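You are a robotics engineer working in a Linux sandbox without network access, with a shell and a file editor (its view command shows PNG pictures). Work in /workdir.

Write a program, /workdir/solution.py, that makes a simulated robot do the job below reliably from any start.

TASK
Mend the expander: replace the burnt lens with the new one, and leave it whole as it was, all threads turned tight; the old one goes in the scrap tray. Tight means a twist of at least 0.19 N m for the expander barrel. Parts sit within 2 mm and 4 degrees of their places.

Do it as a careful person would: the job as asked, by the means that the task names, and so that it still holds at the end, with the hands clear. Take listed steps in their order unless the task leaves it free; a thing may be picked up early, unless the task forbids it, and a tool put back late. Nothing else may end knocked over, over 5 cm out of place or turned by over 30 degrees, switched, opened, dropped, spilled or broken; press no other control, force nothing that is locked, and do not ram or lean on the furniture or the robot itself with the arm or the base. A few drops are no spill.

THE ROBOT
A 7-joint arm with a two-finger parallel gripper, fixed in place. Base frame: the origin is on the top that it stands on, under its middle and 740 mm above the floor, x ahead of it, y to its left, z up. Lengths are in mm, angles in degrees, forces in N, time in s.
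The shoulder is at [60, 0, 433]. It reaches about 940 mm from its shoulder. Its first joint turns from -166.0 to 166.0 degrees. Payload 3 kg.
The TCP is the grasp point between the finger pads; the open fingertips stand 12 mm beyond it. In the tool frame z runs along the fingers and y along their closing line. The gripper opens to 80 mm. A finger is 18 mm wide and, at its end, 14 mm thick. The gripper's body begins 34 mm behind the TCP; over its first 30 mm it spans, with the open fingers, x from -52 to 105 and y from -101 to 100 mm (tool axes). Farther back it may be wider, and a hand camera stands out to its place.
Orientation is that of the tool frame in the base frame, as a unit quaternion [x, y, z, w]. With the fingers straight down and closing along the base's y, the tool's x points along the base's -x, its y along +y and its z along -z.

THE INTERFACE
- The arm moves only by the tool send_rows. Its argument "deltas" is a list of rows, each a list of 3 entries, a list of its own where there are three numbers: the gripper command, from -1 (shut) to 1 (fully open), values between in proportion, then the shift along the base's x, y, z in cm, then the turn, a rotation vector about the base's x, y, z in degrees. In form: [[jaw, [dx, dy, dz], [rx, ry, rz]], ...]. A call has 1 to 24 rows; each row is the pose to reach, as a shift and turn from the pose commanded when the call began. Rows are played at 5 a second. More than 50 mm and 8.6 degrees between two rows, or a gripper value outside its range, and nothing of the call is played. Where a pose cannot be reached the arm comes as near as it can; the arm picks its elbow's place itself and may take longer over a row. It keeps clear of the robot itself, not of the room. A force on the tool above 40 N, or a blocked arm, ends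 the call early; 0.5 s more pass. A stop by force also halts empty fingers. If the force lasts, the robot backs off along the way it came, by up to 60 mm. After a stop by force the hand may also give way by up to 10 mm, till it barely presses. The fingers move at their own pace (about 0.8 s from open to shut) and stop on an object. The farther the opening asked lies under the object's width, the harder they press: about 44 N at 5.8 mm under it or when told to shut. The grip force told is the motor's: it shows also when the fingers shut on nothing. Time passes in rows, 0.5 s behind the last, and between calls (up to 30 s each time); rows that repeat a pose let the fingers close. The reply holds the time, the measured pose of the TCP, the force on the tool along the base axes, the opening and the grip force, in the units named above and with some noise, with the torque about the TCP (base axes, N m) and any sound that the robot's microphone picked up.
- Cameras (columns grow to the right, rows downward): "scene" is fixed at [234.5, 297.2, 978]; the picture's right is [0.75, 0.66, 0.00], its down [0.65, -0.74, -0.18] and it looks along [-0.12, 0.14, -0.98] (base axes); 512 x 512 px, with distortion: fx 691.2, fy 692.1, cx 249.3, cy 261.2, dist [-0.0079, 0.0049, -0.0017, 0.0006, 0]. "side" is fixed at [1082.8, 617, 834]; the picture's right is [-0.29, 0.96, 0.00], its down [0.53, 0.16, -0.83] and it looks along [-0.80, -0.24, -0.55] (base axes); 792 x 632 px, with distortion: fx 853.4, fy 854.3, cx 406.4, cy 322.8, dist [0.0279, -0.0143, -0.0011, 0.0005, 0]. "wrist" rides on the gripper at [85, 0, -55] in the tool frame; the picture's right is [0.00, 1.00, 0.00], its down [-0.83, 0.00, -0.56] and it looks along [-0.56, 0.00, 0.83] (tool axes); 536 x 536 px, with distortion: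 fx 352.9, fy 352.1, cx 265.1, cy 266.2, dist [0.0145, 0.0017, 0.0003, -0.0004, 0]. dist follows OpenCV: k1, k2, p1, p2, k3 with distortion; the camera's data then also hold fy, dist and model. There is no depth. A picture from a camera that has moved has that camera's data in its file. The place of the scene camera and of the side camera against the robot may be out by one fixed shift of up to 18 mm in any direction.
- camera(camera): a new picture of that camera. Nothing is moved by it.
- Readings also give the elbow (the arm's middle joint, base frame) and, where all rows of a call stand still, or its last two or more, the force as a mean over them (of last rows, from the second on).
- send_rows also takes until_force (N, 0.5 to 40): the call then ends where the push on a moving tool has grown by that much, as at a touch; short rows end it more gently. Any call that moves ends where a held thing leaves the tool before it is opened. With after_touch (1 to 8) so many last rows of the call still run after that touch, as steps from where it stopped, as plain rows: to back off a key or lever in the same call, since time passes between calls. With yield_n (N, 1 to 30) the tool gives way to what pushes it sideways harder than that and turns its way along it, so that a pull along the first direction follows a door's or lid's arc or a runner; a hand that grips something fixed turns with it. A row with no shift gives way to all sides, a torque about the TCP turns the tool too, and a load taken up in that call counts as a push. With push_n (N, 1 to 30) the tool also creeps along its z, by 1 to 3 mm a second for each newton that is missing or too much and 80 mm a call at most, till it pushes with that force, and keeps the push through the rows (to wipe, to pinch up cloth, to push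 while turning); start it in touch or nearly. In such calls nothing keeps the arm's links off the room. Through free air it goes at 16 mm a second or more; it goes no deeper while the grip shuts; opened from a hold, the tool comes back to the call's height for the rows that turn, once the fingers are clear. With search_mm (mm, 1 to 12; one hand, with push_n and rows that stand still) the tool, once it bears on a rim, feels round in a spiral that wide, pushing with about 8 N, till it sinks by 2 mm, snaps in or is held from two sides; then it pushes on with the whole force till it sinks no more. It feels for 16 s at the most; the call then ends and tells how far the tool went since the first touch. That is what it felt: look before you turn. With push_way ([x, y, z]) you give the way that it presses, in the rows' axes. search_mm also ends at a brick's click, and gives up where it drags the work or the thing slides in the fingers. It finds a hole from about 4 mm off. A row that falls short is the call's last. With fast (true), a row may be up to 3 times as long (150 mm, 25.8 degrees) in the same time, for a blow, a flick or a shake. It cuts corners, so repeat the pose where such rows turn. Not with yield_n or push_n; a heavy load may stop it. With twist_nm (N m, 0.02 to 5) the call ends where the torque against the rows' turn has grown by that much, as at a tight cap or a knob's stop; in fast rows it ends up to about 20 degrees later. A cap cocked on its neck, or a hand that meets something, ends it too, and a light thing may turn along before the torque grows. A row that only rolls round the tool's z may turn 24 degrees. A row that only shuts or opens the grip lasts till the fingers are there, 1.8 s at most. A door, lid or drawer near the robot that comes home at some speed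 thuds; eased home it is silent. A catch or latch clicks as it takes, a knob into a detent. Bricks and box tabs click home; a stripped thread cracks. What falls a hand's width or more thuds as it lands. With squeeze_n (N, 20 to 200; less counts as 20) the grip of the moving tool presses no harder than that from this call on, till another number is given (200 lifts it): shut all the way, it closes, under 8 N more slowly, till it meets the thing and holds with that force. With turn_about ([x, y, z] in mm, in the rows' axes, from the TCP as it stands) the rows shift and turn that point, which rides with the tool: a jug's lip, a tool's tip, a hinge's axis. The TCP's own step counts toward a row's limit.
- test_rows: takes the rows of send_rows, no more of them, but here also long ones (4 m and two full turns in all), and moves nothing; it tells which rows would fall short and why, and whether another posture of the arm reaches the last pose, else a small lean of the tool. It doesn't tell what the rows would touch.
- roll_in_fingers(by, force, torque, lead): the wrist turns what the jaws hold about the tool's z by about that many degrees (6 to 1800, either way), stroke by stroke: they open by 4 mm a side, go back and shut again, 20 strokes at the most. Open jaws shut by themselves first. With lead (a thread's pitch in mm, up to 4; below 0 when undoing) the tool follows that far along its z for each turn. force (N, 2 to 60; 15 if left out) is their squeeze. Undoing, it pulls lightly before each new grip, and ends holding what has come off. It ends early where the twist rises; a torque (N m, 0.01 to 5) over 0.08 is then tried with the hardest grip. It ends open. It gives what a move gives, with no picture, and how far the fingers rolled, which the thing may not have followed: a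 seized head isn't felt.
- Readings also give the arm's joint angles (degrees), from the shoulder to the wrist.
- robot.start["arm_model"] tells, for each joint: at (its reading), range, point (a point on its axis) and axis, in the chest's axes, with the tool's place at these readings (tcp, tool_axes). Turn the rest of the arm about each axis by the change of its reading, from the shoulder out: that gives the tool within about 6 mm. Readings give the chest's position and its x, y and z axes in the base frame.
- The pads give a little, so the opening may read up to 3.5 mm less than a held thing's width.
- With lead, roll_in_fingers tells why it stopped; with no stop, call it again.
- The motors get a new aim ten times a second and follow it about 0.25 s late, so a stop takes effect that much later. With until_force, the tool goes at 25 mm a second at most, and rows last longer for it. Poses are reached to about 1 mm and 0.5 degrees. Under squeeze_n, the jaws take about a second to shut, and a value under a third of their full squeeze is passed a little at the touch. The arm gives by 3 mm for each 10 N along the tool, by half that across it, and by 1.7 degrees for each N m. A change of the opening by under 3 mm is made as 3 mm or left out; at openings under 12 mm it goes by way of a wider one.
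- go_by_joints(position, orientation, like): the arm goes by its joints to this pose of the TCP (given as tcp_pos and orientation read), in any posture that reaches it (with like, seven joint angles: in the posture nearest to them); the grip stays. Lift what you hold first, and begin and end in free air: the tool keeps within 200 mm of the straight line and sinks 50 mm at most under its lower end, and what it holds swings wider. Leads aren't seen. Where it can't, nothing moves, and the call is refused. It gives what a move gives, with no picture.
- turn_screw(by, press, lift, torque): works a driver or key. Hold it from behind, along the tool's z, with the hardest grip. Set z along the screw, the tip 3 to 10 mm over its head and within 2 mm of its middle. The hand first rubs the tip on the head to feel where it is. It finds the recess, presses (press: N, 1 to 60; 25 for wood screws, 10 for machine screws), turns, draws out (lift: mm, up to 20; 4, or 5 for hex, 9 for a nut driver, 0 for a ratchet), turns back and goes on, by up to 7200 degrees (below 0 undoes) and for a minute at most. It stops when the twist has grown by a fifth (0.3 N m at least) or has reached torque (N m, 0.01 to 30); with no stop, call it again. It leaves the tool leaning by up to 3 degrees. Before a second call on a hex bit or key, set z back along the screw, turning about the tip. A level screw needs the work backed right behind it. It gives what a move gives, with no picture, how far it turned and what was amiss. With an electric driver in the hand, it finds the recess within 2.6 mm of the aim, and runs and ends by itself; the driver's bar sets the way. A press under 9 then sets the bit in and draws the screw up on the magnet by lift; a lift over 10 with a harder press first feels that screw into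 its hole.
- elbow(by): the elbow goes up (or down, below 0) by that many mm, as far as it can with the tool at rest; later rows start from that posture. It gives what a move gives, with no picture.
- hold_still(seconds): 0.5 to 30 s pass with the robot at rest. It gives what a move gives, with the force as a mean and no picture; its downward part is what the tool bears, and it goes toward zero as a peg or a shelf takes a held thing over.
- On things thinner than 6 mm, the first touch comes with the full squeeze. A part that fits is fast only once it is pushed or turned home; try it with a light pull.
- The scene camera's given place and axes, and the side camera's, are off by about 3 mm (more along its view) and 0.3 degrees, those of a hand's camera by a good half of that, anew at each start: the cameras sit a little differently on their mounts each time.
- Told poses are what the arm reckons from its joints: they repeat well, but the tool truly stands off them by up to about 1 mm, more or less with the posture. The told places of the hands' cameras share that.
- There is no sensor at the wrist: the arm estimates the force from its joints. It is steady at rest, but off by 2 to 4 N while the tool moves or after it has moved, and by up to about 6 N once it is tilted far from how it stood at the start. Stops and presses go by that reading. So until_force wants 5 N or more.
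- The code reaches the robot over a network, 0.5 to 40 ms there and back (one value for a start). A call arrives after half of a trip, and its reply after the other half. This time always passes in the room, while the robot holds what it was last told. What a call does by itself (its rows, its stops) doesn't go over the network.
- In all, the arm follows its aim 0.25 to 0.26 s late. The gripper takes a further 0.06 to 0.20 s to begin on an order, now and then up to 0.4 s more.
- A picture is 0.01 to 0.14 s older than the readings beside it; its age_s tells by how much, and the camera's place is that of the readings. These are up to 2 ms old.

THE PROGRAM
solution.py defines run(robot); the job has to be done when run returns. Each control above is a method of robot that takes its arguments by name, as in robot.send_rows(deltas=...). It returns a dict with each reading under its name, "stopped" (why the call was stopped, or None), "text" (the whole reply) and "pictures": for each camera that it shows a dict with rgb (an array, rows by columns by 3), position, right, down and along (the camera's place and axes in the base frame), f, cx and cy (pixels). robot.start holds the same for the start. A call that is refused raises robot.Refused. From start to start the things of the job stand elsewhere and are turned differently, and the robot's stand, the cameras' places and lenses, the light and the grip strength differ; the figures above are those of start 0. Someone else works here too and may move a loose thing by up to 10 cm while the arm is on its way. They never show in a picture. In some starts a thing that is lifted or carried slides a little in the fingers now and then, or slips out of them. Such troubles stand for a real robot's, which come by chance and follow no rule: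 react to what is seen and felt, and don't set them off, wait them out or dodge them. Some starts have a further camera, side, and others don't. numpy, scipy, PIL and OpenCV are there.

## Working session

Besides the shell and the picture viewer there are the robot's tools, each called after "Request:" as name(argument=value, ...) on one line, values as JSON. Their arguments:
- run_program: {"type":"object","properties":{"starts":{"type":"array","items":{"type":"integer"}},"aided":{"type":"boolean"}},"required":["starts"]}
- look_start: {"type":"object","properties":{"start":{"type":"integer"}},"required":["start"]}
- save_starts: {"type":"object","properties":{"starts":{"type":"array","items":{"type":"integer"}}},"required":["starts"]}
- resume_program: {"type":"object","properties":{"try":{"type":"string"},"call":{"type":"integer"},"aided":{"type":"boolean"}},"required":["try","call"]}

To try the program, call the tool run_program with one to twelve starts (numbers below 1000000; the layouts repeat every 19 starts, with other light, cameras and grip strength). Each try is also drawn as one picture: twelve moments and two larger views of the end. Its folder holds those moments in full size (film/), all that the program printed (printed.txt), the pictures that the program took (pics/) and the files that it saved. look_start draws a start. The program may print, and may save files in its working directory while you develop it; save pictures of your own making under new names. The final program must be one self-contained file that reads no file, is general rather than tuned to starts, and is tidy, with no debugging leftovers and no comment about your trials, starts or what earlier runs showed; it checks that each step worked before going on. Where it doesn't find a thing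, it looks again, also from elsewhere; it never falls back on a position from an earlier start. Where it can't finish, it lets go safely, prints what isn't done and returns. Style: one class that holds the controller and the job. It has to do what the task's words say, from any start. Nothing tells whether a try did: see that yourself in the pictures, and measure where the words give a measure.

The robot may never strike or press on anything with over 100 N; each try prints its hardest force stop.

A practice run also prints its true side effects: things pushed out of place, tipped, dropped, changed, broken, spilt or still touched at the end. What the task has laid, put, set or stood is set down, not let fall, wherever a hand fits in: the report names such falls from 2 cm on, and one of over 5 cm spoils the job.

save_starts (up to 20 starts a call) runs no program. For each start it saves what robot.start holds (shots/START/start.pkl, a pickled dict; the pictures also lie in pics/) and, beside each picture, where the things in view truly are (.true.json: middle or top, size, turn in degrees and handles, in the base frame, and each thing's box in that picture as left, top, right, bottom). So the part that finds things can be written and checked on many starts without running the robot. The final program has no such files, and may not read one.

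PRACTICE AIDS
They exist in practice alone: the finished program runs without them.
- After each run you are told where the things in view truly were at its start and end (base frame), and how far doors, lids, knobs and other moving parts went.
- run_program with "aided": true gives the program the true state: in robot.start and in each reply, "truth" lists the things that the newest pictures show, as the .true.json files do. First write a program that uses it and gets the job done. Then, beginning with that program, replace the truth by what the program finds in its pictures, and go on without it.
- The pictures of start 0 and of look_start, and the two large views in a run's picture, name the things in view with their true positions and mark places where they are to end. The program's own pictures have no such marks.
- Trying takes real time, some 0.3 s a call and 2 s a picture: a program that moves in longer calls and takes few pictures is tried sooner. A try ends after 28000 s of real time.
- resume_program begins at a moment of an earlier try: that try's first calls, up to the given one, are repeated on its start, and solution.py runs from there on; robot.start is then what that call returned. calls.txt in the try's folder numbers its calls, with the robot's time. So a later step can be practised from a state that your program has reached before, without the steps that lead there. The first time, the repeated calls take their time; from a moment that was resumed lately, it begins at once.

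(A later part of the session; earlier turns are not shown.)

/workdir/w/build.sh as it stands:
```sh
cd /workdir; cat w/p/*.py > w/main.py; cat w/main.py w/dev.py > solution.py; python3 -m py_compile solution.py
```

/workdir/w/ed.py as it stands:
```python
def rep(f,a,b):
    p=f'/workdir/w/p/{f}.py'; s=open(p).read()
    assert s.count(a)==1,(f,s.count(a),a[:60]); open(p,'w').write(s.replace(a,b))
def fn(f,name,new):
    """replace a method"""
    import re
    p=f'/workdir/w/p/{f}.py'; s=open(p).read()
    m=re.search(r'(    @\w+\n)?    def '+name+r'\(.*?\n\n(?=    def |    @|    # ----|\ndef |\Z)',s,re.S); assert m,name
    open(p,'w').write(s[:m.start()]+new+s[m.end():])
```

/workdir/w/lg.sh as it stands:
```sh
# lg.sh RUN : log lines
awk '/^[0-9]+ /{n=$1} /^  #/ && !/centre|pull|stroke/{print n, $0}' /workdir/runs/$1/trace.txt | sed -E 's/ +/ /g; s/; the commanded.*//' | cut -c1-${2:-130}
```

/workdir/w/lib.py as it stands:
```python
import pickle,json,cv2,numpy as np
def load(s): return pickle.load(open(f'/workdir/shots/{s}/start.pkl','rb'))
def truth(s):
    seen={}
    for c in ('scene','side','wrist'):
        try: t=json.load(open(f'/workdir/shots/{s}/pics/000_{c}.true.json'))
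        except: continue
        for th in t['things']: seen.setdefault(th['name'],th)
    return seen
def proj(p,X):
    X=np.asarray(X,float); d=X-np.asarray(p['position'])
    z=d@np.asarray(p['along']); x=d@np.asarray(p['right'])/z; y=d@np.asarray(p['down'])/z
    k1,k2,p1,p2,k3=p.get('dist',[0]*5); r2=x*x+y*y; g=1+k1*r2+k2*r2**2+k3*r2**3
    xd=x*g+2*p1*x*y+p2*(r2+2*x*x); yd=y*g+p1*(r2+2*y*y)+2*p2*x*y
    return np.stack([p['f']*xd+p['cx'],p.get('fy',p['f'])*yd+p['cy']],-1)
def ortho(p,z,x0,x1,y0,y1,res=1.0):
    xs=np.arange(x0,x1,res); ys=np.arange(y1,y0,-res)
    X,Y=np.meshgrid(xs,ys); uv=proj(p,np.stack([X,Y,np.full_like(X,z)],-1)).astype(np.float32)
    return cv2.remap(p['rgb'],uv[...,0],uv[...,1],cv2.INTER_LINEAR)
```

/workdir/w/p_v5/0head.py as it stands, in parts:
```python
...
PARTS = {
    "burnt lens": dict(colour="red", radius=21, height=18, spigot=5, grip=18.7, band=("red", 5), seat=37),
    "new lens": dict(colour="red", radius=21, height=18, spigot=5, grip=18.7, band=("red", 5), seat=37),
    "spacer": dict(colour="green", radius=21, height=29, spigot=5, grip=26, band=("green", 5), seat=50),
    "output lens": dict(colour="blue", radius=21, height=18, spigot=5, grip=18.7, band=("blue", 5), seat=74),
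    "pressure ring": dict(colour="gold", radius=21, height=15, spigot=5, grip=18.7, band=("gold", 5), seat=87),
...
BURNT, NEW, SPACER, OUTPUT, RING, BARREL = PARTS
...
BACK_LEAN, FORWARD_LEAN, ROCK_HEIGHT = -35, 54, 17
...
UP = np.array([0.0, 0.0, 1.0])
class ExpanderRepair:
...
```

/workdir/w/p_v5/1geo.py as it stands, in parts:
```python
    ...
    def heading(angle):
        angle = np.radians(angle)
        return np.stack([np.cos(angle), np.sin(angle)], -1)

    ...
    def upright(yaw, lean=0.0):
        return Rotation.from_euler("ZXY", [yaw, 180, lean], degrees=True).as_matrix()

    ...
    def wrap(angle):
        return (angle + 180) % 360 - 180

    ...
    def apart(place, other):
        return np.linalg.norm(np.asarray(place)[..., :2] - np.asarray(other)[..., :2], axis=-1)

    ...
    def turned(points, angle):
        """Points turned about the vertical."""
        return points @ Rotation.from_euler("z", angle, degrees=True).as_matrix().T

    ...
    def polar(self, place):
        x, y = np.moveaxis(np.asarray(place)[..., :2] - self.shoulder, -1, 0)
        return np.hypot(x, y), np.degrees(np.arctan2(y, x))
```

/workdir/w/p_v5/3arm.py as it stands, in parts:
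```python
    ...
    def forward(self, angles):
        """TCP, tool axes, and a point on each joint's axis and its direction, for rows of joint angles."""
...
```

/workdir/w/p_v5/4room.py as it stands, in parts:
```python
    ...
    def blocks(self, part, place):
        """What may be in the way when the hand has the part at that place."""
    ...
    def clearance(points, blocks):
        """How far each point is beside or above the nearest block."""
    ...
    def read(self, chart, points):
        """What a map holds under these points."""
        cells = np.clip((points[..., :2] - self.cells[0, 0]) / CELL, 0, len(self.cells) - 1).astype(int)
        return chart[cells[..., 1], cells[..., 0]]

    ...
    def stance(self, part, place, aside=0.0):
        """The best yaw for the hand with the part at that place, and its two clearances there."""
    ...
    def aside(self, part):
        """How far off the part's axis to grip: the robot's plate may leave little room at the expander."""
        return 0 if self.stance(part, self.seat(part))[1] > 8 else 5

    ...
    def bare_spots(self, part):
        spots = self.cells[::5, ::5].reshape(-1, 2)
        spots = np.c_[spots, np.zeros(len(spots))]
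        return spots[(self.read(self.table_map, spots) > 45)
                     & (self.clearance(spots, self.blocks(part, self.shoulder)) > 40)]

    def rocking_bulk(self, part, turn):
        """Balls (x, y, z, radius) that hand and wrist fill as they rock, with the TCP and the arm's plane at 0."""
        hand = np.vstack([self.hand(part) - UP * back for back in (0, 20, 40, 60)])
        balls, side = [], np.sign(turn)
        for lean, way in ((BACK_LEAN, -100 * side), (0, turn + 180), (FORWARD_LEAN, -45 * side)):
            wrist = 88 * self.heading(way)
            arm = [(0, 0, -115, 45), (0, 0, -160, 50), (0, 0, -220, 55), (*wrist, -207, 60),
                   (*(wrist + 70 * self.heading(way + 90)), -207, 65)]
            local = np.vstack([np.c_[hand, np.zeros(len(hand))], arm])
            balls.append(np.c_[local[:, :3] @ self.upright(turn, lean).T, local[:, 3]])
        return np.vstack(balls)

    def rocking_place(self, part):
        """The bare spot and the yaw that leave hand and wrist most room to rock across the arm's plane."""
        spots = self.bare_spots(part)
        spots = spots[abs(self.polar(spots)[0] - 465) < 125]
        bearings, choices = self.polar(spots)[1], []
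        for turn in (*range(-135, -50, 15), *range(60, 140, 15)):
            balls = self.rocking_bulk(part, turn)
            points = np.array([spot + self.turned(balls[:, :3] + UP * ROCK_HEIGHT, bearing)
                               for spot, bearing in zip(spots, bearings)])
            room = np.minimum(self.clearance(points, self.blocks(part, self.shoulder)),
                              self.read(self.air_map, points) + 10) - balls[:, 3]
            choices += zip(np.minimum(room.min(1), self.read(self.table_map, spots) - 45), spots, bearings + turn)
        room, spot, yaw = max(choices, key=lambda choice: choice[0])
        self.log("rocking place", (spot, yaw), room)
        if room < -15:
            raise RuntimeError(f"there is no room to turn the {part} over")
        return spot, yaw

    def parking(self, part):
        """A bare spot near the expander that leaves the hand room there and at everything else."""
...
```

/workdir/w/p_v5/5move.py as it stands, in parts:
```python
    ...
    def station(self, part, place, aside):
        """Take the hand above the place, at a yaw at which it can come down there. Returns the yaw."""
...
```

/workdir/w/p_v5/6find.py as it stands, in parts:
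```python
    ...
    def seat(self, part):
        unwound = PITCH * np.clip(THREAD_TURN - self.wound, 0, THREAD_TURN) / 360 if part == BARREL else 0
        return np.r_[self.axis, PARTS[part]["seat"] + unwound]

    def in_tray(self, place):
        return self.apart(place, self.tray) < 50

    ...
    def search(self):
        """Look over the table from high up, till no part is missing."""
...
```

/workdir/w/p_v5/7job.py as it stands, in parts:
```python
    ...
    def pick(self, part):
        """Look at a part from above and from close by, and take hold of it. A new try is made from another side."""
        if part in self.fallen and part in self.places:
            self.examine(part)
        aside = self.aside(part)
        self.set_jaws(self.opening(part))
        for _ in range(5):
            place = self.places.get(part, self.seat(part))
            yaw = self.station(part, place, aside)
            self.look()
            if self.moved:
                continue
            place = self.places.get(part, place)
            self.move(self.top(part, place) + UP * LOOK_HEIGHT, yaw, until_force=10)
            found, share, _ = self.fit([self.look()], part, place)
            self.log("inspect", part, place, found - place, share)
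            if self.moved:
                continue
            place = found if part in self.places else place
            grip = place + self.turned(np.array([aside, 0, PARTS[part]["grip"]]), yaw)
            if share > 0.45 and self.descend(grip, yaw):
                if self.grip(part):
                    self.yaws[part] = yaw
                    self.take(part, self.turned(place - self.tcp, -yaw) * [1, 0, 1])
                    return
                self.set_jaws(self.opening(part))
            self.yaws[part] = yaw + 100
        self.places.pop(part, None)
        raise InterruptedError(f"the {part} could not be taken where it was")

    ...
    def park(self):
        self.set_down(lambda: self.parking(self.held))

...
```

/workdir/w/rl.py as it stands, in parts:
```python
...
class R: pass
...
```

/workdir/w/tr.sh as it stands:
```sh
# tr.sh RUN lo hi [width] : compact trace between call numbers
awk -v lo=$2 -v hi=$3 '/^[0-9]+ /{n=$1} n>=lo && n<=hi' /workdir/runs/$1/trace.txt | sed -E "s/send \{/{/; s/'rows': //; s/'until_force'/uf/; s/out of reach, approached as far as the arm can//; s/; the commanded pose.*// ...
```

```bash
cd /workdir/w && sh tr.sh 075_start218 196 200 200; cat > t4.py <<'E'
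from rl import *
import re
for d in sorted(glob.glob('/workdir/runs/07[2-5]_*')):
    name=os.path.basename(d); tr=open(d+'/trace.txt').read().split('\n')
    rows=[l for l in tr if re.search(r'tilt (5\d|4\d)\.',l) and "'until_force': 6" in l]
    if not rows: continue
    r=R(); r.start=load(int(name.split('start')[1])%19); e=ExpanderRepair(r)
    for l in rows:
        q=np.array(eval(re.search(r'q(\[[^\]]*\])',l).group(1)),float)
        tcp,tool,piv,ax=(v[0] for v in e.forward(q[None]))
        yaw=float(re.search(r'yaw (\S+)',l).group(1)); tilt=float(re.search(r'tilt (\S+)',l).group(1))
        if tilt<50: continue
        # wrist centre: on axis 5 nearest axis 6
        w=piv[5]+ax[5]*((piv[4]-piv[5])@ax[5])
        print(name[:3],name[9:],l.split()[0],'turn %4d reach %d tilt %d z %d'%(e.wrap(yaw-e.polar(tcp)[1]),e.polar(tcp)[0],tilt,tcp[2]),'wrist',w.round(),'ax6',ax[5].round(2),'fore',ax[4].round(2),q.astype(int)[[1,2,4,5]],'LEANT' if 'forearm' in l else '')
E
python3 t4.py
```

```text
196 {uf: 10,(4,0.35,[1.3,2.1,-91.5])} R379 t308.8 p[212.3,251.0,48.4] yaw 59.1 tilt 0.4 F[-0.1,0.9,0.6] w52.7 0.1 q[53,37,-4,139,-142,-4,-46]  
197 camera []
  # inspect new lens [212.09 250.62   0.  ] [-0.29 -0.04  0.  ] 0.92
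198 {uf: 8,(5,0.35,[-0.5,-0.4,-24.7])} R385 t311.6 p[212.0,250.9,31.9] yaw 59.1 tilt 0.0 F[0.6,0.3,2.9] w52.7 0.0 q[49,40,-1,138,-140,-1,-49] stopped in row 5: FORCE
199 {(6,0.35,[0.0,0.0,108.1])} R386 t313.3 p[211.6,250.7,140.7] yaw 59.0 tilt 0.3 F[-0.2,2.3,-0.8] w52.7 0.1 q[77,23,-27,145,-141,-17,-44]  
200 go_b {} R387 t314.2 p[212.6,250.7,139.8] yaw 57.1 tilt 0.0 F[0.2,1.5,-0.1] w52.7 0.0 q[74,23,-24,144,-146,-16,-37]  
072 188 204 turn  105 reach 548 tilt 54 z 23 wrist [-216. -468.  204.] ax6 [ 0.36 -0.79  0.49] fore [ 0.04 -0.52 -0.86] [64 26 23 56] 
072 188 259 turn  105 reach 548 tilt 54 z 23 wrist [-216. -468.  204.] ax6 [ 0.36 -0.79  0.49] fore [ 0.04 -0.52 -0.86] [64 26 23 56] 
072 188 347 turn   58 reach 459 tilt 53 z 28 wrist [-145. -346.  221.] ax6 [-0.67 -0.74  0.11] fore [-0.13 -0.04 -0.99] [ 46  -8 105  58] 
072 188 402 turn   60 reach 451 tilt 54 z 19 wrist [-142. -343.  213.] ax6 [-0.67 -0.74  0.09] fore [-0.11 -0.02 -0.99] [ 47  -7 105  57] 
072 189 217 turn   90 reach 353 tilt 54 z 19 wrist [ 302. -208.  192.] ax6 [0.78 0.23 0.58] fore [ 0.44  0.46 -0.77] [65 40  0 24] 
072 189 307 turn   91 reach 353 tilt 53 z 19 wrist [ 298. -212.  192.] ax6 [0.78 0.23 0.59] fore [ 0.45  0.46 -0.77] [65 40 -1 24] 
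072 189 420 turn  121 reach 444 tilt 53 z 24 wrist [ 490. -218.  210.] ax6 [0.69 0.59 0.42] fore [ 0.41  0.16 -0.9 ] [58 27 11 56] 
072 189 475 turn  121 reach 444 tilt 53 z 24 wrist [ 490. -218.  210.] ax6 [0.69 0.59 0.42] fore [ 0.41  0.16 -0.9 ] [58 27 11 56] 
072 190 223 turn   91 reach 427 tilt 54 z 20 wrist [412. 187. 205.] ax6 [0.32 0.84 0.44] fore [-0.1   0.49 -0.86] [59 36 26 31] 
072 190 278 turn  -91 reach 439 tilt 53 z 20 wrist [181. 377. 192.] ax6 [-0.77 -0.2  -0.61] fore [ 0.62 -0.01 -0.78] [ 67 -42  -3  29] 
072 190 391 turn   90 reach 428 tilt 53 z 21 wrist [397. 212. 204.] ax6 [0.22 0.86 0.47] fore [-0.14  0.5  -0.85] [60 37 23 31] 
072 190 446 turn   90 reach 430 tilt 54 z 18 wrist [394. 224. 201.] ax6 [0.24 0.86 0.45] fore [-0.15  0.49 -0.86] [60 36 26 32] 
072 191 198 turn   90 reach 515 tilt 54 z 22 wrist [-196. -412.  207.] ax6 [ 0.04 -0.91  0.41] fore [ 0.1  -0.41 -0.91] [58 25 42 44] 
072 191 253 turn   90 reach 518 tilt 54 z 21 wrist [-199. -416.  206.] ax6 [ 0.05 -0.91  0.41] fore [ 0.08 -0.41 -0.91] [58 24 42 45] 
072 191 366 turn   89 reach 479 tilt 54 z 16 wrist [-182. -391.  203.] ax6 [ 0.01 -0.94  0.35] fore [ 0.12 -0.34 -0.93] [56 23 45 44] 
072 191 421 turn   89 reach 481 tilt 54 z 23 wrist [-182. -390.  210.] ax6 [ 0.   -0.93  0.36] fore [ 0.12 -0.35 -0.93] [55 24 45 43] 
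072 193 204 turn  135 reach 375 tilt 53 z 33 wrist [ 463. -186.  212.] ax6 [0.37 0.77 0.52] fore [ 0.44  0.34 -0.83] [ 62  39 -16  60] 
072 194 200 turn   90 reach 505 tilt 54 z 22 wrist [-196. -402.  209.] ax6 [ 0.03 -0.92  0.4 ] fore [ 0.11 -0.4  -0.91] [57 25 42 43] 
072 194 255 turn   90 reach 502 tilt 54 z 20 wrist [-194. -401.  204.] ax6 [ 0.03 -0.91  0.41] fore [ 0.12 -0.4  -0.91] [58 26 41 43] 
072 194 343 turn  106 reach 487 tilt 54 z 24 wrist [-208. -412.  210.] ax6 [ 0.29 -0.86  0.43] fore [ 0.08 -0.42 -0.9 ] [58 25 26 51] 
072 194 398 turn  104 reach 488 tilt 53 z 25 wrist [-200. -416.  210.] ax6 [ 0.29 -0.86  0.43] fore [ 0.09 -0.42 -0.9 ] [58 25 27 51] 
072 194 497 turn  106 reach 485 tilt 53 z 25 wrist [-208. -413.  212.] ax6 [ 0.29 -0.87  0.41] fore [ 0.06 -0.41 -0.91] [57 23 28 52] 
072 195 247 turn   92 reach 474 tilt 53 z 21 wrist [477. 159. 207.] ax6 [0.47 0.78 0.42] fore [ 0.07  0.44 -0.89] [58 31 34 38] 
072 195 302 turn   91 reach 474 tilt 53 z 21 wrist [477. 159. 207.] ax6 [0.47 0.78 0.42] fore [ 0.07  0.44 -0.89] [58 31 34 38] 
072 195 390 turn   90 reach 475 tilt 53 z 22 wrist [475. 167. 207.] ax6 [0.47 0.78 0.42] fore [ 0.06  0.45 -0.89] [58 31 35 38] 
072 195 445 turn   91 reach 475 tilt 54 z 19 wrist [476. 160. 204.] ax6 [0.47 0.77 0.43] fore [ 0.06  0.46 -0.89] [59 32 33 37] 
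072 196 244 turn  -76 reach 488 tilt 53 z 14 wrist [  82. -395.  173.] ax6 [ 0.52  0.49 -0.7 ] fore [-0.67 -0.27 -0.69] [ 76 -46   0  17] 
072 196 299 turn  -76 reach 488 tilt 53 z 22 wrist [  80. -393.  179.] ax6 [ 0.51  0.48 -0.71] fore [-0.68 -0.27 -0.68] [ 76 -47   0  17] 
072 196 387 turn   75 reach 471 tilt 54 z 25 wrist [-171. -366.  219.] ax6 [-0.4  -0.89  0.21] fore [ 0.09 -0.26 -0.96] [50 18 73 41] 
072 197 203 turn  107 reach 353 tilt 53 z 18 wrist [ 341. -222.  194.] ax6 [0.71 0.44 0.55] fore [ 0.4   0.39 -0.83] [62 38 -5 36] 
072 197 258 turn   58 reach 390 tilt 54 z 21 wrist [ 368. -160.  214.] ax6 [ 0.77 -0.64  0.01] fore [-0.11 -0.16 -0.98] [ 46 -15 109  65] 
072 198 297 turn  121 reach 410 tilt 54 z 17 wrist [450. 223. 202.] ax6 [-0.12  0.9   0.42] fore [ 0.01  0.43 -0.9 ] [58 29  8 52] 
072 198 352 turn  120 reach 410 tilt 54 z 25 wrist [453. 216. 210.] ax6 [-0.12  0.89  0.43] fore [ 0.02  0.44 -0.9 ] [57 30  7 52] 
072 199 247 turn -106 reach 419 tilt 54 z 24 wrist [224. 385. 202.] ax6 [-0.84 -0.02 -0.54] fore [ 0.54 -0.02 -0.84] [ 62 -38  -3  41] 
072 199 302 turn -105 reach 415 tilt 53 z 19 wrist [224. 382. 197.] ax6 [-0.85 -0.05 -0.53] fore [ 0.53 -0.03 -0.85] [ 62 -37  -5  41] 
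073 0 329 turn   75 reach 410 tilt 54 z 22 wrist [390. 194. 216.] ax6 [0.76 0.63 0.15] fore [-0.11  0.36 -0.92] [52 29 66 32] 
073 13 336 turn   79 reach 380 tilt 54 z 28 wrist [ 345. -225.  222.] ax6 [ 0.89 -0.44  0.12] fore [ 0.25  0.24 -0.94] [49 27 65 34] 
073 7 270 turn   76 reach 406 tilt 54 z 14 wrist [405. -91. 202.] ax6 [0.93 0.1  0.36] fore [ 0.25  0.55 -0.8 ] [63 41 39 18] 
073 7 443 turn   76 reach 352 tilt 53 z 20 wrist [ 302. -161.  199.] ax6 [0.86 0.04 0.52] fore [ 0.4   0.57 -0.71] [67 42 14 12] 
073 9 275 turn   77 reach 387 tilt 54 z 20 wrist [372. 145. 210.] ax6 [0.69 0.65 0.31] fore [-0.18  0.57 -0.8 ] [61 41 43 18] 
075 213 339 turn  -62 reach 493 tilt 54 z 25 wrist [  66. -353.  163.] ax6 [ 0.52  0.34 -0.79] fore [-0.77 -0.23 -0.6 ] [ 82 -47  15   1] LEANT
```

```bash
cd /workdir/w && cat rk2.py; cat > t5.py <<'E'
from rl import *
M=pickle.load(open('maps19.pkl','rb'))
def rooms(e,part,turns):
    spots = e.bare_spots(part); spots = spots[abs(e.polar(spots)[0] - 465) < 125]
    bearings=e.polar(spots)[1]; out=[]
    for turn in turns:
        balls = e.rocking_bulk(part, turn)
        points = np.array([spot + e.turned(balls[:, :3] + UP * ROCK_HEIGHT, b) for spot, b in zip(spots, bearings)])
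        room = np.minimum(e.clearance(points, e.blocks(part, e.shoulder)), e.read(e.air_map, points) + 10) - balls[:, 3]
        out.append(np.minimum(room.min(1), e.read(e.table_map, spots) - 45).max())
    return np.round(out).astype(int)
for lay in sorted(M):
    m=M[lay][0]; r=R(); r.start=load(lay); e=ExpanderRepair(r); e.log=lambda *a:None
    e.axis,e.places,e.tray=m['axis'],dict(m['places']),m['tray']; e.table_map=m['table_map'].astype(np.float32); e.air_map=m['air_map'].astype(np.float32)
    for part in (BARREL,RING,OUTPUT,SPACER):
        e.stacked.remove(part); e.places[part]=e.parking(part)
    print(lay,rooms(e,SPACER,[-135,-120,-105,-90,-75,-60]),rooms(e,SPACER,range(60,140,15)))
E
timeout 550 python3 t5.py
```

```text
from rl import *
import time
M=pickle.load(open('maps19.pkl','rb'))
for lay in sorted(M):
    m=M[lay][0]
    r=R(); r.start=load(lay); e=ExpanderRepair(r); L=[]; e.log=lambda *a:L.append(a)
    e.axis,e.places,e.tray=m['axis'],dict(m['places']),m['tray']; e.table_map=m['table_map'].astype(np.float32); e.air_map=m['air_map'].astype(np.float32)
    for part in (BARREL,RING,OUTPUT,SPACER):
        e.stacked.remove(part); e.places[part]=e.parking(part)
    e.stacked=[]; out=[]; t=time.time()
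    for part in (NEW,SPACER,OUTPUT,RING):
        try: e.rocking_place(part)
        except RuntimeError: pass
        (s,yaw),room=L[-1][1:]; out.append('%3.0f(%d,%4.0f)'%(room,e.polar(s)[0],yaw-e.polar(s)[1]))
        del e.places[part]; e.stacked.append(part)
    print(lay,*out,'t%.1f'%((time.time()-t)/4))
0 [-4  8 13 20 18  7] [11 23 19 17  7  7]
1 [-17 -11  -4  -4  -7   4] [-13  -1   3  -1  -5   1]
2 [-13  -9  -7  -7   2  -1] [-10 -15   3   7  -1   3]
3 [-24 -20 -18 -15 -11 -16] [-15 -11   0  -3  -4 -11]
4 [ 0  3  7 11 11 18] [14 15 14 14  7  3]
5 [-20 -22 -18  -9 -20  -4] [-22 -19  -4  -3 -10 -20]
6 [-17 -17 -17 -17  -7 -15] [-21 -15 -15  -7 -14  -6]
7 [-25 -23 -20 -18 -17 -18] [-12 -16 -21 -27 -37 -25]
8 [-42 -37 -24 -21 -20 -21] [-29 -21 -13 -24 -28 -27]
9 [-23 -18 -11  -2  -1  -1] [-16  -5   3  -8  -7  -7]
10 [ -3 -16  -8 -10  -2  -4] [-8 -8 -8 -6  1 -5]
11 [-25 -18 -15  -4  -2  -7] [-17  -9   3   4  -9 -10]
12 [  4   1 -14  -8  -2  -4] [ 3  1  5  5  1 10]
13 [-20 -18 -17  -7  -1  -1] [-17 -14   1   6   2  -1]
14 [-17  -6   1  11   5   8] [ 6 11 14  7 -1 -3]
15 [-9 -1 -1 -5 -9 -9] [-5  3 -4 -8 -8 -3]
16 [-20 -15  -3   8   4   5] [-1  6 16  5  6  7]
17 [-12  -5   8  14  15   7] [ 9 13 12  7  3  3]
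18 [-13 -11  -5   6   4   7] [ 3  5 12 11 14  9]
```

```bash
cd /workdir/w && python3 - <<'E'
from ed import *
fn('4room','rocking_bulk','''    def rocking_bulk(self, part, turn):
        """Balls (x, y, z, radius) that hand and wrist fill as they rock, with the TCP and the arm's plane at 0."""
        hand = np.vstack([self.hand(part) - UP * back for back in (0, 20, 40, 60)])
        balls = []
        for lean, way in ((BACK_LEAN, -100), (0, turn + 180), (FORWARD_LEAN, -45)):
            wrist = 88 * self.heading(way)
            arm = [(0, 0, -115, 45), (0, 0, -160, 50), (0, 0, -220, 55), (*wrist, -207, 60),
                   (*(wrist + 70 * self.heading(way + 90)), -207, 65)]
            local = np.vstack([np.c_[hand, np.zeros(len(hand))], arm])
            balls.append(np.c_[local[:, :3] @ self.upright(turn, lean).T, local[:, 3]])
        return np.vstack(balls)

''')
rep('4room','''        """The bare spot and the yaw that leave hand and wrist most room to rock across the arm's plane."""
''','''        """The bare spot and the yaw that leave hand and wrist most room to rock across the arm's plane.

        The hand is turned to the left, which keeps the forearm's bulge up as it leans forward.
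        """
''')
rep('4room','for turn in (*range(-135, -50, 15), *range(60, 140, 15)):','for turn in range(60, 140, 10):')
fn('7job','fetch','''    def neighbour(self, part):
        """The loose part that leaves the hand no room at this one, if there is such."""
        place = self.places.get(part, self.seat(part))
        nearness = {other: PARTS[other]["height"] - self.apart(place, stand) for other, stand in self.places.items()
                    if other != part and not self.in_tray(stand) and self.apart(place, stand) < 130}
        cramped = nearness and self.stance(part, place, self.aside(part))[1] < 2
        return max(nearness, key=nearness.get) if cramped else None

    def fetch(self, part):
        """Take hold of a part, after parking elsewhere a neighbour that is in the way."""
        if self.neighbour(part):
            self.pick(self.neighbour(part))
            self.park()
        self.pick(part)

''')
rep('7job','''        for _ in range(5):
            place = self.places.get(part, self.seat(part))
            yaw = self.station(part, place, aside)
''','''        for attempt in range(5):
            if attempt and self.moved and self.neighbour(part):
                raise InterruptedError(f"the {part} now stands too close to the {self.neighbour(part)}")
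            place = self.places.get(part, self.seat(part))
            yaw = self.station(part, place, aside)
''')
E
cd ..; sh w/build.sh; grep -ho "passed its limit at [0-9]* N" runs/0[67]*/trace.txt | awk '{print $5}' | sort -n | uniq -c | tr '\n' ';'; grep -l "leant" runs/*/trace.txt | tr '\n' ' '
```

```text
     28 40;      1 57;runs/027_start30/trace.txt runs/031_start2/trace.txt runs/041_start21/trace.txt runs/050_start2/trace.txt runs/068_start2/trace.txt runs/072_start198/trace.txt runs/075_start213/trace.txt 
```

```bash
cd /workdir; for r in 041_start21 050_start2 068_start2 072_start198; do echo $r; grep -B2 "leant" runs/$r/trace.txt | head -3 | sed -E 's/ T\[[^]]*\]//; s/R[0-9]+ t[0-9.]+ //' | cut -c1-260; done
```

```text
041_start21
1 send {'rows': (2, 1.0, [0.0, 0.0, 29.9], [0.0, 0.0, 0.0])} p[446.2, 333.8, 387.8] yaw 179.9 tilt 0.0 F[-0.1, 0.9, -0.1] w80.1 0.1 q[39, -3, 1, 129, 0, 54, 40] stopped in row 2: the force on the tool passed its limit at 40 N (the readings are from after the s
050_start2
41 send {'rows': (5, 0.05, [-0.7, 0.5, 95.2], [0.0, 0.0, 0.0])} p[510.9, 291.7, 110.1] yaw 32.7 tilt 35.0 F[-2.0, -0.3, -1.9] w42.0 0.2 q[26, 47, 7, 96, -5, 72, -176]  
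42 send {'rows': (7, 0.05, [0.0, 0.0, 0.0], [18.9, -29.5, -0.1])} p[510.9, 292.0, 110.6] yaw 32.8 tilt 0.1 F[-0.2, -0.1, -1.4] w42.0 0.0 q[26, 33, 5, 126, -8, 20, -173]  
43 send {'until_force': 6, 'rows': (10, 0.05, [-0.0, -0.0, -50.0], [0.0, 0.0, 0.0])} p[511.5, 292.0, 59.7] yaw 32.8 tilt 0.2 F[-1.7, -0.2, -0.4] w42.0 0.1 q[27, 41, 4, 123, -10, 15, -172]  ['the forearm leant on something, up to 37 N', 'hardest press of base, 
068_start2
14 go_b {} p[547.8, 178.9, 143.5] yaw 154.8 tilt 11.0 F[-1.6, -1.3, -1.8] w40.9 41.0 q[26, 26, -6, 134, -25, 14, 69]  
15 go_b {} p[500.1, 290.5, 140.2] yaw 101.6 tilt 0.3 F[0.3, 0.0, -1.1] w40.9 41.3 q[33, 27, 0, 130, 0, 21, 111]  
16 send {'until_force': 8, 'rows': (23, -1.0, [0.0, -0.4, -112.2], [-0.2, 0.1, -0.2])} p[503.7, 293.4, 110.7] yaw 101.2 tilt 1.0 F[-0.1, -0.3, -2.7] w40.9 40.9 q[41, 33, -6, 128, 11, 18, 104] stopped in row 9: the arm was blocked (forearm on something outside)
072_start198
  # rested [0.3  0.39 0.7 ]
292 send {'rows': (2, np.float64(0.32), [0.0, 0.0, 0.0], [0.0, 0.0, 0.0])} p[330.0, 300.3, 15.6] yaw 168.2 tilt 0.4 F[0.8, 0.0, 1.3] w52.6 0.1 q[47, 41, 0, 143, 1, -5, 57]  
293 send {'until_force': 15, 'rows': (5, np.float64(0.32), [0.1, 0.0, 1.4], [-7.5, -34.6, -0.2])} p[329.9, 301.3, 17.3] yaw 167.9 tilt 34.2 F[0.7, -1.8, -0.2] w52.6 0.0 q[106, 60, -28, 144, 32, -16, 70] stopped in row 5: the arm was blocked (forearm on somethi
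```

```bash
cd /workdir/w && cat > t4.py <<'E'
from rl import *
import re
seen=set(); out=[]
for d in sorted(glob.glob('/workdir/runs/07[2-5]_*')):
    name=os.path.basename(d); tr=open(d+'/trace.txt').read().split('\n')
    rows=[l for l in tr if re.search(r'tilt (5\d|4\d|3\d)\.',l) and "until_force" in l]
    if not rows: continue
    r=R(); r.start=load(int(name.split('start')[1])%19); e=ExpanderRepair(r)
    for l in rows:
        q=np.array(eval(re.search(r'q(\[[^\]]*\])',l).group(1)),float)
        tcp,tool,piv,ax=(v[0] for v in e.forward(q[None]))
        yaw=float(re.search(r'yaw (\S+)',l).group(1)); tilt=float(re.search(r'tilt (\S+)',l).group(1))
        w=piv[5]+ax[5]*((piv[4]-piv[5])@ax[5]); reach,b=e.polar(tcp); turn=e.wrap(yaw-b)
        if turn<0: continue
        back=tilt<40
        key=(back,round(turn/15),round(reach/60))
        if key in seen and 'leant' not in l: continue
        seen.add(key)
        loc=lambda p:e.turned(p-tcp,-b)+UP*17
        balls=e.rocking_bulk(SPACER,turn); balls=balls[balls[:,3]>=60]; balls[:,2]+=17
        m=balls[:2] if back else balls[4:]
        out.append((back,turn,'%s turn %3d reach %d tilt %d'%('B' if back else 'F',turn,reach,tilt),loc(w).round(),loc(w+70*ax[5]).round(),'model',m[0,:3].round(),m[1,:3].round(),'LEANT' if 'leant' in l else ''))
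for o in sorted(out,key=lambda o:o[:2]):
    if o[0] or 'tilt 5' in o[2]: print(*o[2:])
E
python3 t4.py
```

```text
F turn  58 reach 390 tilt 54 [ -58. -100.  210.] [   3. -134.  211.] model [-121.  -80.  189.] [-64. -80. 229.] 
F turn  58 reach 459 tilt 53 [-69. -95. 209.] [  -6. -124.  217.] model [-121.  -80.  189.] [-63. -81. 229.] 
F turn  75 reach 410 tilt 54 [ -44. -107.  210.] [  25. -116.  221.] model [ -94. -111.  189.] [-38. -95. 229.] 
F turn  75 reach 471 tilt 54 [ -52. -104.  210.] [  17. -111.  224.] model [ -92. -112.  189.] [-37. -96. 229.] 
F turn  79 reach 384 tilt 54 [ -37. -108.  211.] [  32. -114.  221.] model [ -84. -118.  189.] [-30. -98. 229.] 
F turn  89 reach 479 tilt 54 [ -35. -120.  204.] [  27. -101.  228.] model [ -62. -131.  189.] [ -13. -102.  229.] 
F turn  90 reach 515 tilt 54 [ -46. -120.  201.] [ 14. -99. 230.] model [ -61. -131.  189.] [ -12. -102.  229.] 
F turn  90 reach 353 tilt 54 [ -62. -131.  189.] [ -14. -100.  230.] model [ -61. -131.  189.] [ -12. -102.  229.] 
F turn  91 reach 427 tilt 54 [ -47. -119.  202.] [ 10. -94. 233.] model [ -59. -132.  189.] [ -11. -102.  229.] 
F turn 105 reach 548 tilt 54 [ -21. -133.  197.] [ 25. -93. 232.] model [ -26. -143.  189.] [  14. -102.  229.] 
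F turn 106 reach 487 tilt 54 [ -13. -127.  202.] [ 37. -89. 232.] model [ -23. -143.  189.] [  16. -101.  229.] 
F turn 107 reach 353 tilt 53 [ -23. -138.  193.] [ 16. -95. 232.] model [ -21. -143.  189.] [  18. -101.  229.] 
F turn 121 reach 444 tilt 53 [  22. -125.  203.] [ 61. -75. 232.] model [  14. -144.  189.] [ 42. -94. 229.] 
F turn 135 reach 375 tilt 53 [  50. -128.  195.] [ 68. -71. 231.] model [  49. -136.  189.] [ 64. -81. 229.] 
B turn  55 reach 374 tilt 35 [-17. 118. 208.] [-11. 177. 172.] model [-12. 137. 195.] [  9. 190. 156.] 
B turn  58 reach 391 tilt 34 [-24. 112. 210.] [-22. 173. 176.] model [-18. 136. 195.] [  1. 190. 156.] 
B turn  58 reach 459 tilt 34 [-27. 108. 212.] [-30. 169. 178.] model [-18. 136. 195.] [  1. 190. 156.] 
B turn  73 reach 468 tilt 34 [-59. 107. 206.] [-69. 166. 169.] model [-53. 126. 195.] [-49. 184. 156.] 
B turn  74 reach 416 tilt 34 [-57. 111. 204.] [-65. 169. 167.] model [-54. 126. 195.] [-50. 184. 156.] 
B turn  77 reach 386 tilt 35 [-62. 109. 204.] [-73. 167. 167.] model [-62. 122. 195.] [-62. 180. 156.] 
B turn  88 reach 487 tilt 34 [-84.  98. 201.] [-101.  154.  164.] model [-83. 109. 195.] [-93. 166. 156.] 
B turn  88 reach 511 tilt 34 [-83.  94. 204.] [-104.  150.  166.] model [-83. 109. 195.] [-94. 166. 156.] 
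B turn  88 reach 434 tilt 34 [-88. 101. 198.] [-102.  158.  160.] model [-84. 108. 195.] [-95. 165. 156.] 
B turn  89 reach 354 tilt 34 [-87. 105. 196.] [-99. 161. 157.] model [-86. 106. 195.] [-98. 163. 156.] 
B turn 102 reach 487 tilt 34 [-114.   80.  194.] [-135.  135.  155.] model [-108.   85.  195.] [-132.  137.  156.] 
B turn 103 reach 546 tilt 34 [-112.   76.  197.] [-138.  128.  158.] model [-109.   83.  195.] [-134.  135.  156.] 
B turn 104 reach 353 tilt 34 [-115.   95.  185.] [-124.  153.  147.] model [-110.   82.  195.] [-136.  134.  156.] 
B turn 118 reach 402 tilt 34 [-139.   80.  175.] [-145.  140.  139.] model [-127.   52.  195.] [-164.   96.  156.] LEANT
B turn 119 reach 401 tilt 32 [-136.   74.  180.] [-143.  135.  147.] model [-128.   50.  195.] [-166.   93.  156.] LEANT
B turn 119 reach 433 tilt 34 [-138.   76.  177.] [-150.  134.  139.] model [-128.   49.  195.] [-167.   92.  156.] 
B turn 136 reach 371 tilt 34 [-136.   17.  195.] [-184.   50.  156.] model [-137.   10.  195.] [-186.   41.  156.] 
```

```bash
cd /workdir; ls -t w/*.py | head -40 | tr '\n' ' '; grep -l "state" w/*.py; ls runs/073_start1 runs/073_start9 runs/073_start5 runs/073_start12 runs/073_start2| grep -v "^$" | tr '\n' ' '; sh w/lg.sh 073_start1 | sed -n '/HARNESS/,$p' | head -24
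```

```text
w/t4.py w/main.py w/t5.py w/t3.py w/t2.py w/t1.py w/drop3.py w/t.py w/park.py w/ly2.py w/ly.py w/flip2.py w/rk2.py w/dev.py w/flip.py w/rk.py w/rl.py w/e.py w/mk19.py w/final_v2.py w/final.py w/t10.py w/att2.py w/att.py w/scat.py w/t9.py w/fl.py w/gbb.py w/gba.py w/gb.py w/t8.py w/dip.py w/moved.py w/drop2.py w/drop.py w/cyc.py w/mkstate.py w/t7.py w/t6.py w/ed.py w/dev.py
w/mkstate.py
w/scat.py
w/t.py
runs/073_start1: calls.txt film film.png log.pkl pics printed.txt solution.py state108.pkl state143.pkl state268.pkl state292.pkl state316.pkl state340.pkl trace.txt runs/073_start12: calls.txt film film.png log.pkl pics printed.txt solution.py state120.pkl state149.pkl trace.txt runs/073_start2: calls.txt film film.png log.pkl pics printed.txt solution.py state237.pkl state297.pkl state336.pkl state350.pkl state361.pkl trace.txt runs/073_start5: calls.txt film film.png log.pkl pics printed.txt solution.py state186.pkl state299.pkl trace.txt runs/073_start9: calls.txt film film.png log.pkl pics printed.txt solution.py state131.pkl state287.pkl state391.pkl state423.pkl state455.pkl state487.pkl trace.txt 108 # MISHAP HARNESS pressure ring [-143.0, -356.0, 8.0] 180
121 # seated output lens [-0.96 -0.62] 0.9
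121 # identified pressure ring [-138.81 -353.77 0. ] spot
121 # stock ['burnt lens', 'spacer', 'output lens'] {'new lens': array([ 30.25, -476.75, 0. ]), 'barrel': array([ -31.19, -290.59,
127 # inspect output lens [ 97.18 -280.59 74. ] [-1.16 0.38 0. ] 0.97
143 # MISHAP HARNESS output lens [117.0, -395.0, 21.0] 90
156 # seated spacer [ 0.05 -0.02] 0.92
156 # identified output lens [ 124.06 -408. 0. ] spot
156 # stock ['burnt lens', 'spacer'] {'new lens': array([ 30.35, -476.22, 0. ]), 'barrel': array([ -31.01, -290.53, 0. ]), 'pressu
162 # inspect spacer [ 97.18 -280.59 50. ] [-0.4 0.41 0. ] 1.0
173 # hold spacer -0.25 [ 0.16 -0. -25.9 ]
175 # lowered spacer [ 49.9 -400. 0. ] -0.1
186 # inspect burnt lens [ 97.18 -280.59 37. ] [-0.4 -0.03 0. ] 1.0
197 # hold burnt lens -0.5 [ 0.38 0. -19.1 ]
200 # hold burnt lens -0.75 [ 0.38 0. -19.1 ]
202 # lowered burnt lens [ 174.99 -454.17 4. ] 0.1
211 # inspect new lens [ 30.09 -475.95 0. ] [0.65 0.78 0. ] 1.0
222 # hold new lens 0.0 [ -0.9 -0. -19.4]
224 # lowered new lens [ 97.18 -280.59 37. ] -0.3
227 # seated new lens [-0.46 -0.02] 1.0
236 # inspect spacer [ 49.86 -400.02 0. ] [0.78 0.56 0. ] 0.91
247 # hold spacer -0.25 [ 0.15 -0. -26.2 ]
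249 # lowered spacer [ 97.18 -280.59 50. ] 0.0
252 # seated spacer [-0.02 -0.06] 1.0
```

```bash
cd /workdir; cat w/t.py | head -30; cat w/mkstate.py | head -20; sh w/lg.sh 073_start1 | sed -n '/^252/,$p' | head -10; sh w/lg.sh 073_start2 | tail -22 | cut -c1-120
```

```text
from rl import *
M=pickle.load(open('maps19.pkl','rb')); m=M[2][0]
r=R(); r.start=load(2); e=ExpanderRepair(r); e.log=lambda *a:None
e.axis,e.places,e.tray=m['axis'],dict(m['places']),m['tray']; e.table_map=m['table_map'].astype(np.float32); e.air_map=m['air_map'].astype(np.float32)
for part in (BARREL,RING,OUTPUT,SPACER):
    e.stacked.remove(part); e.places[part]=e.parking(part)
print(e.axis,e.places)
for st in ([BURNT],[]):
    e.stacked=st; print(e.stance(NEW,e.places[NEW]))
e.__dict__.update(pickle.load(open('../runs/072_start192/state194.pkl','rb'))); e.places.pop(BARREL); e.places[BARREL]=e.parking(BARREL); print(e.places[BARREL], e.stance(NEW,e.places[NEW]))
from rl import *
run=sys.argv[1]; e,P=openrun(run); ks=sorted(P); V=[e.tinted(P[k]) for k in ks[:3]]
for l in open(f'/workdir/runs/{run}/trace.txt'):
    if '# pull' in l: e.axis=np.array(l.split('[')[-1].split(']')[0].split(),float)
e.tray=[t for t in map(e.spot_tray,V) if t is not None][-1]; e.places[NEW]=e.spot(V,NEW,0)[0][1]; e.map_table(V)
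T=P[max(k for k in ks if k<int(sys.argv[2]))]['truth']
e.places={BARREL:np.r_[T['expander barrel']['centre'][:2],0.],BURNT:np.r_[T['burnt lens']['centre'][:2],4.]}; e.stacked=NEW; e.wound=0; e.jaw=-1
pickle.dump({k:v for k,v in e.__dict__.items() if k not in('robot','now','cells','log')},open(f'/workdir/runs/{run}/state{sys.argv[2]}.pkl','wb'))
252 # seated spacer [-0.02 -0.06] 1.0
264 # examined output lens [ 120.92 -403.87 10.22] 0.22
264 # lying [ 118.74 -397.06 0. ] 0.65 287.02
264 # rocking place (array([ -0.1, -440. , 0. ]), np.float64(-187.76516601842533)) 8.64
264 # rooms [ -4.93 -12.74]
268 # MISHAP the output lens could not be gripped to turn it over
281 # seated spacer [-0.22 -0.5 ] 0.85
281 # identified output lens [ 125.2 -407.34 0. ] spot
281 # stock ['new lens', 'spacer'] {'barrel': array([ -30.28, -290.69, 0. ]), 'pressure ring': array([-138.6 , -353.93, 0. ]), 'bu
292 # examined output lens [ 122.28 -405.35 6.05] 0.16
208 # lowered burnt lens [492.1 91.08 4. ] -0.7
221 # inspect new lens [261.28 -26.04 0. ] [0.23 0.67 0. ] 0.97
237 # MISHAP HARNESS new lens [464.0, 69.0, 21.0] 41
259 # identified new lens [463.53 64.86 0. ] spot
259 # stock [] {'barrel': array([399.89, 1.05, 0. ]), 'pressure ring': array([299.04, -89.23, 0. ]), 'output lens': arra
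266 # inspect barrel [400.65 -1.23 0. ] [-0.38 0.45 0. ] 0.93
273 # hold barrel -1.25 [ -0.02 0. -58.1 ]
275 # lowered barrel [540.1 280.08 0. ] -0.3
287 # examined new lens [463.03 67.61 10.65] 0.58
294 # felt 2.1
297 # MISHAP the new lens was not where the fingers felt for it
309 # stock [] {'pressure ring': array([299.28, -90.3 , 0. ]), 'output lens': array([ 369.93, -121.81, 0. ]), 'spacer': 
320 # examined new lens [462.6 48.31 3.85] 0.55
327 # felt 0.0
336 # inspect new lens [467.3 47.96 3.85] [1.81 1.38 0. ] 0.33
336 # MISHAP the hand has no room for the new lens
349 # stock [] {'pressure ring': array([298.99, -90.27, 0. ]), 'output lens': array([ 369.77, -121.87, 0. ]), 'spacer': 
350 # MISHAP the hand has no room for the new lens
360 # stock [] {'pressure ring': array([299. , -90.68, 0. ]), 'output lens': array([ 369.63, -122.06, 0. ]), 'spacer': a
361 # MISHAP the hand has no room for the new lens
371 # stock [] {'pressure ring': array([299.13, -90.71, 0. ]), 'output lens': array([ 369.79, -122.17, 0. ]), 'spacer': 
372 # Traceback (most recent call last):
```

```bash
cd /workdir; head -20 w/scat.py | cut -c1-260; cat w/lib.py | head -20
```

```text
NM = {'spacer': 'spacer tube', 'output lens': 'output lens', 'pressure ring': 'pressure ring', 'burnt lens': 'burnt lens', 'barrel': 'expander barrel', 'new lens': 'new lens'}
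def _run(robot):
    e = ExpanderRepair(robot); rng = np.random.default_rng(int(robot.start['pictures']['wrist']['rgb'].sum() % 100000))
    e.move(np.r_[e.tcp[:2], CLEAR_HEIGHT], e.yaw); e.survey(); e.unscrew(); e.take_off()
    def throw():
        load = e.held; goal = e.parking(load); e.rise(CARRY_HEIGHT - e.hang[2]); e.held = None
        way = np.r_[(goal - e.tcp)[:2], 0]; n = 8; k = rng.integers(1, 5)
        rows = e.rows(way * 0.9, np.r_[rng.uniform(0, 10) * e.heading(rng.uniform(0, 360)), 0], n)
        for r in rows[k:]: r[0] = 0.9
        e.jaw = 0.9; e.now = robot.send_rows(deltas=rows); e.now = robot.hold_still(seconds=2)
        return load
    if rng.random() < 0.25: load = throw()
    else: e.park(); e.pick(PILE); load = throw()
    for views in e.sweep(): break
    print('  # swept', robot.n, file=robot.f)
    pickle.dump({k: v for k, v in e.__dict__.items() if k not in ('robot', 'now', 'cells')}, open('state%d.pkl' % robot.n, 'wb'))
    for part in load:
        t = robot.truth[NM[part]]; print(part, t['centre'], t['tilt'], end='; ')
        if t['centre'][2] < 0 or e.polar(t['centre'])[0] < 200: continue
import pickle,json,cv2,numpy as np
def load(s): return pickle.load(open(f'/workdir/shots/{s}/start.pkl','rb'))
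def truth(s):
    seen={}
    for c in ('scene','side','wrist'):
        try: t=json.load(open(f'/workdir/shots/{s}/pics/000_{c}.true.json'))
        except: continue
        for th in t['things']: seen.setdefault(th['name'],th)
    return seen
def proj(p,X):
    X=np.asarray(X,float); d=X-np.asarray(p['position'])
    z=d@np.asarray(p['along']); x=d@np.asarray(p['right'])/z; y=d@np.asarray(p['down'])/z
    k1,k2,p1,p2,k3=p.get('dist',[0]*5); r2=x*x+y*y; g=1+k1*r2+k2*r2**2+k3*r2**3
    xd=x*g+2*p1*x*y+p2*(r2+2*x*x); yd=y*g+p1*(r2+2*y*y)+2*p2*x*y
    return np.stack([p['f']*xd+p['cx'],p.get('fy',p['f'])*yd+p['cy']],-1)
def ortho(p,z,x0,x1,y0,y1,res=1.0):
    xs=np.arange(x0,x1,res); ys=np.arange(y1,y0,-res)
    X,Y=np.meshgrid(xs,ys); uv=proj(p,np.stack([X,Y,np.full_like(X,z)],-1)).astype(np.float32)
    return cv2.remap(p['rgb'],uv[...,0],uv[...,1],cv2.INTER_LINEAR)
```

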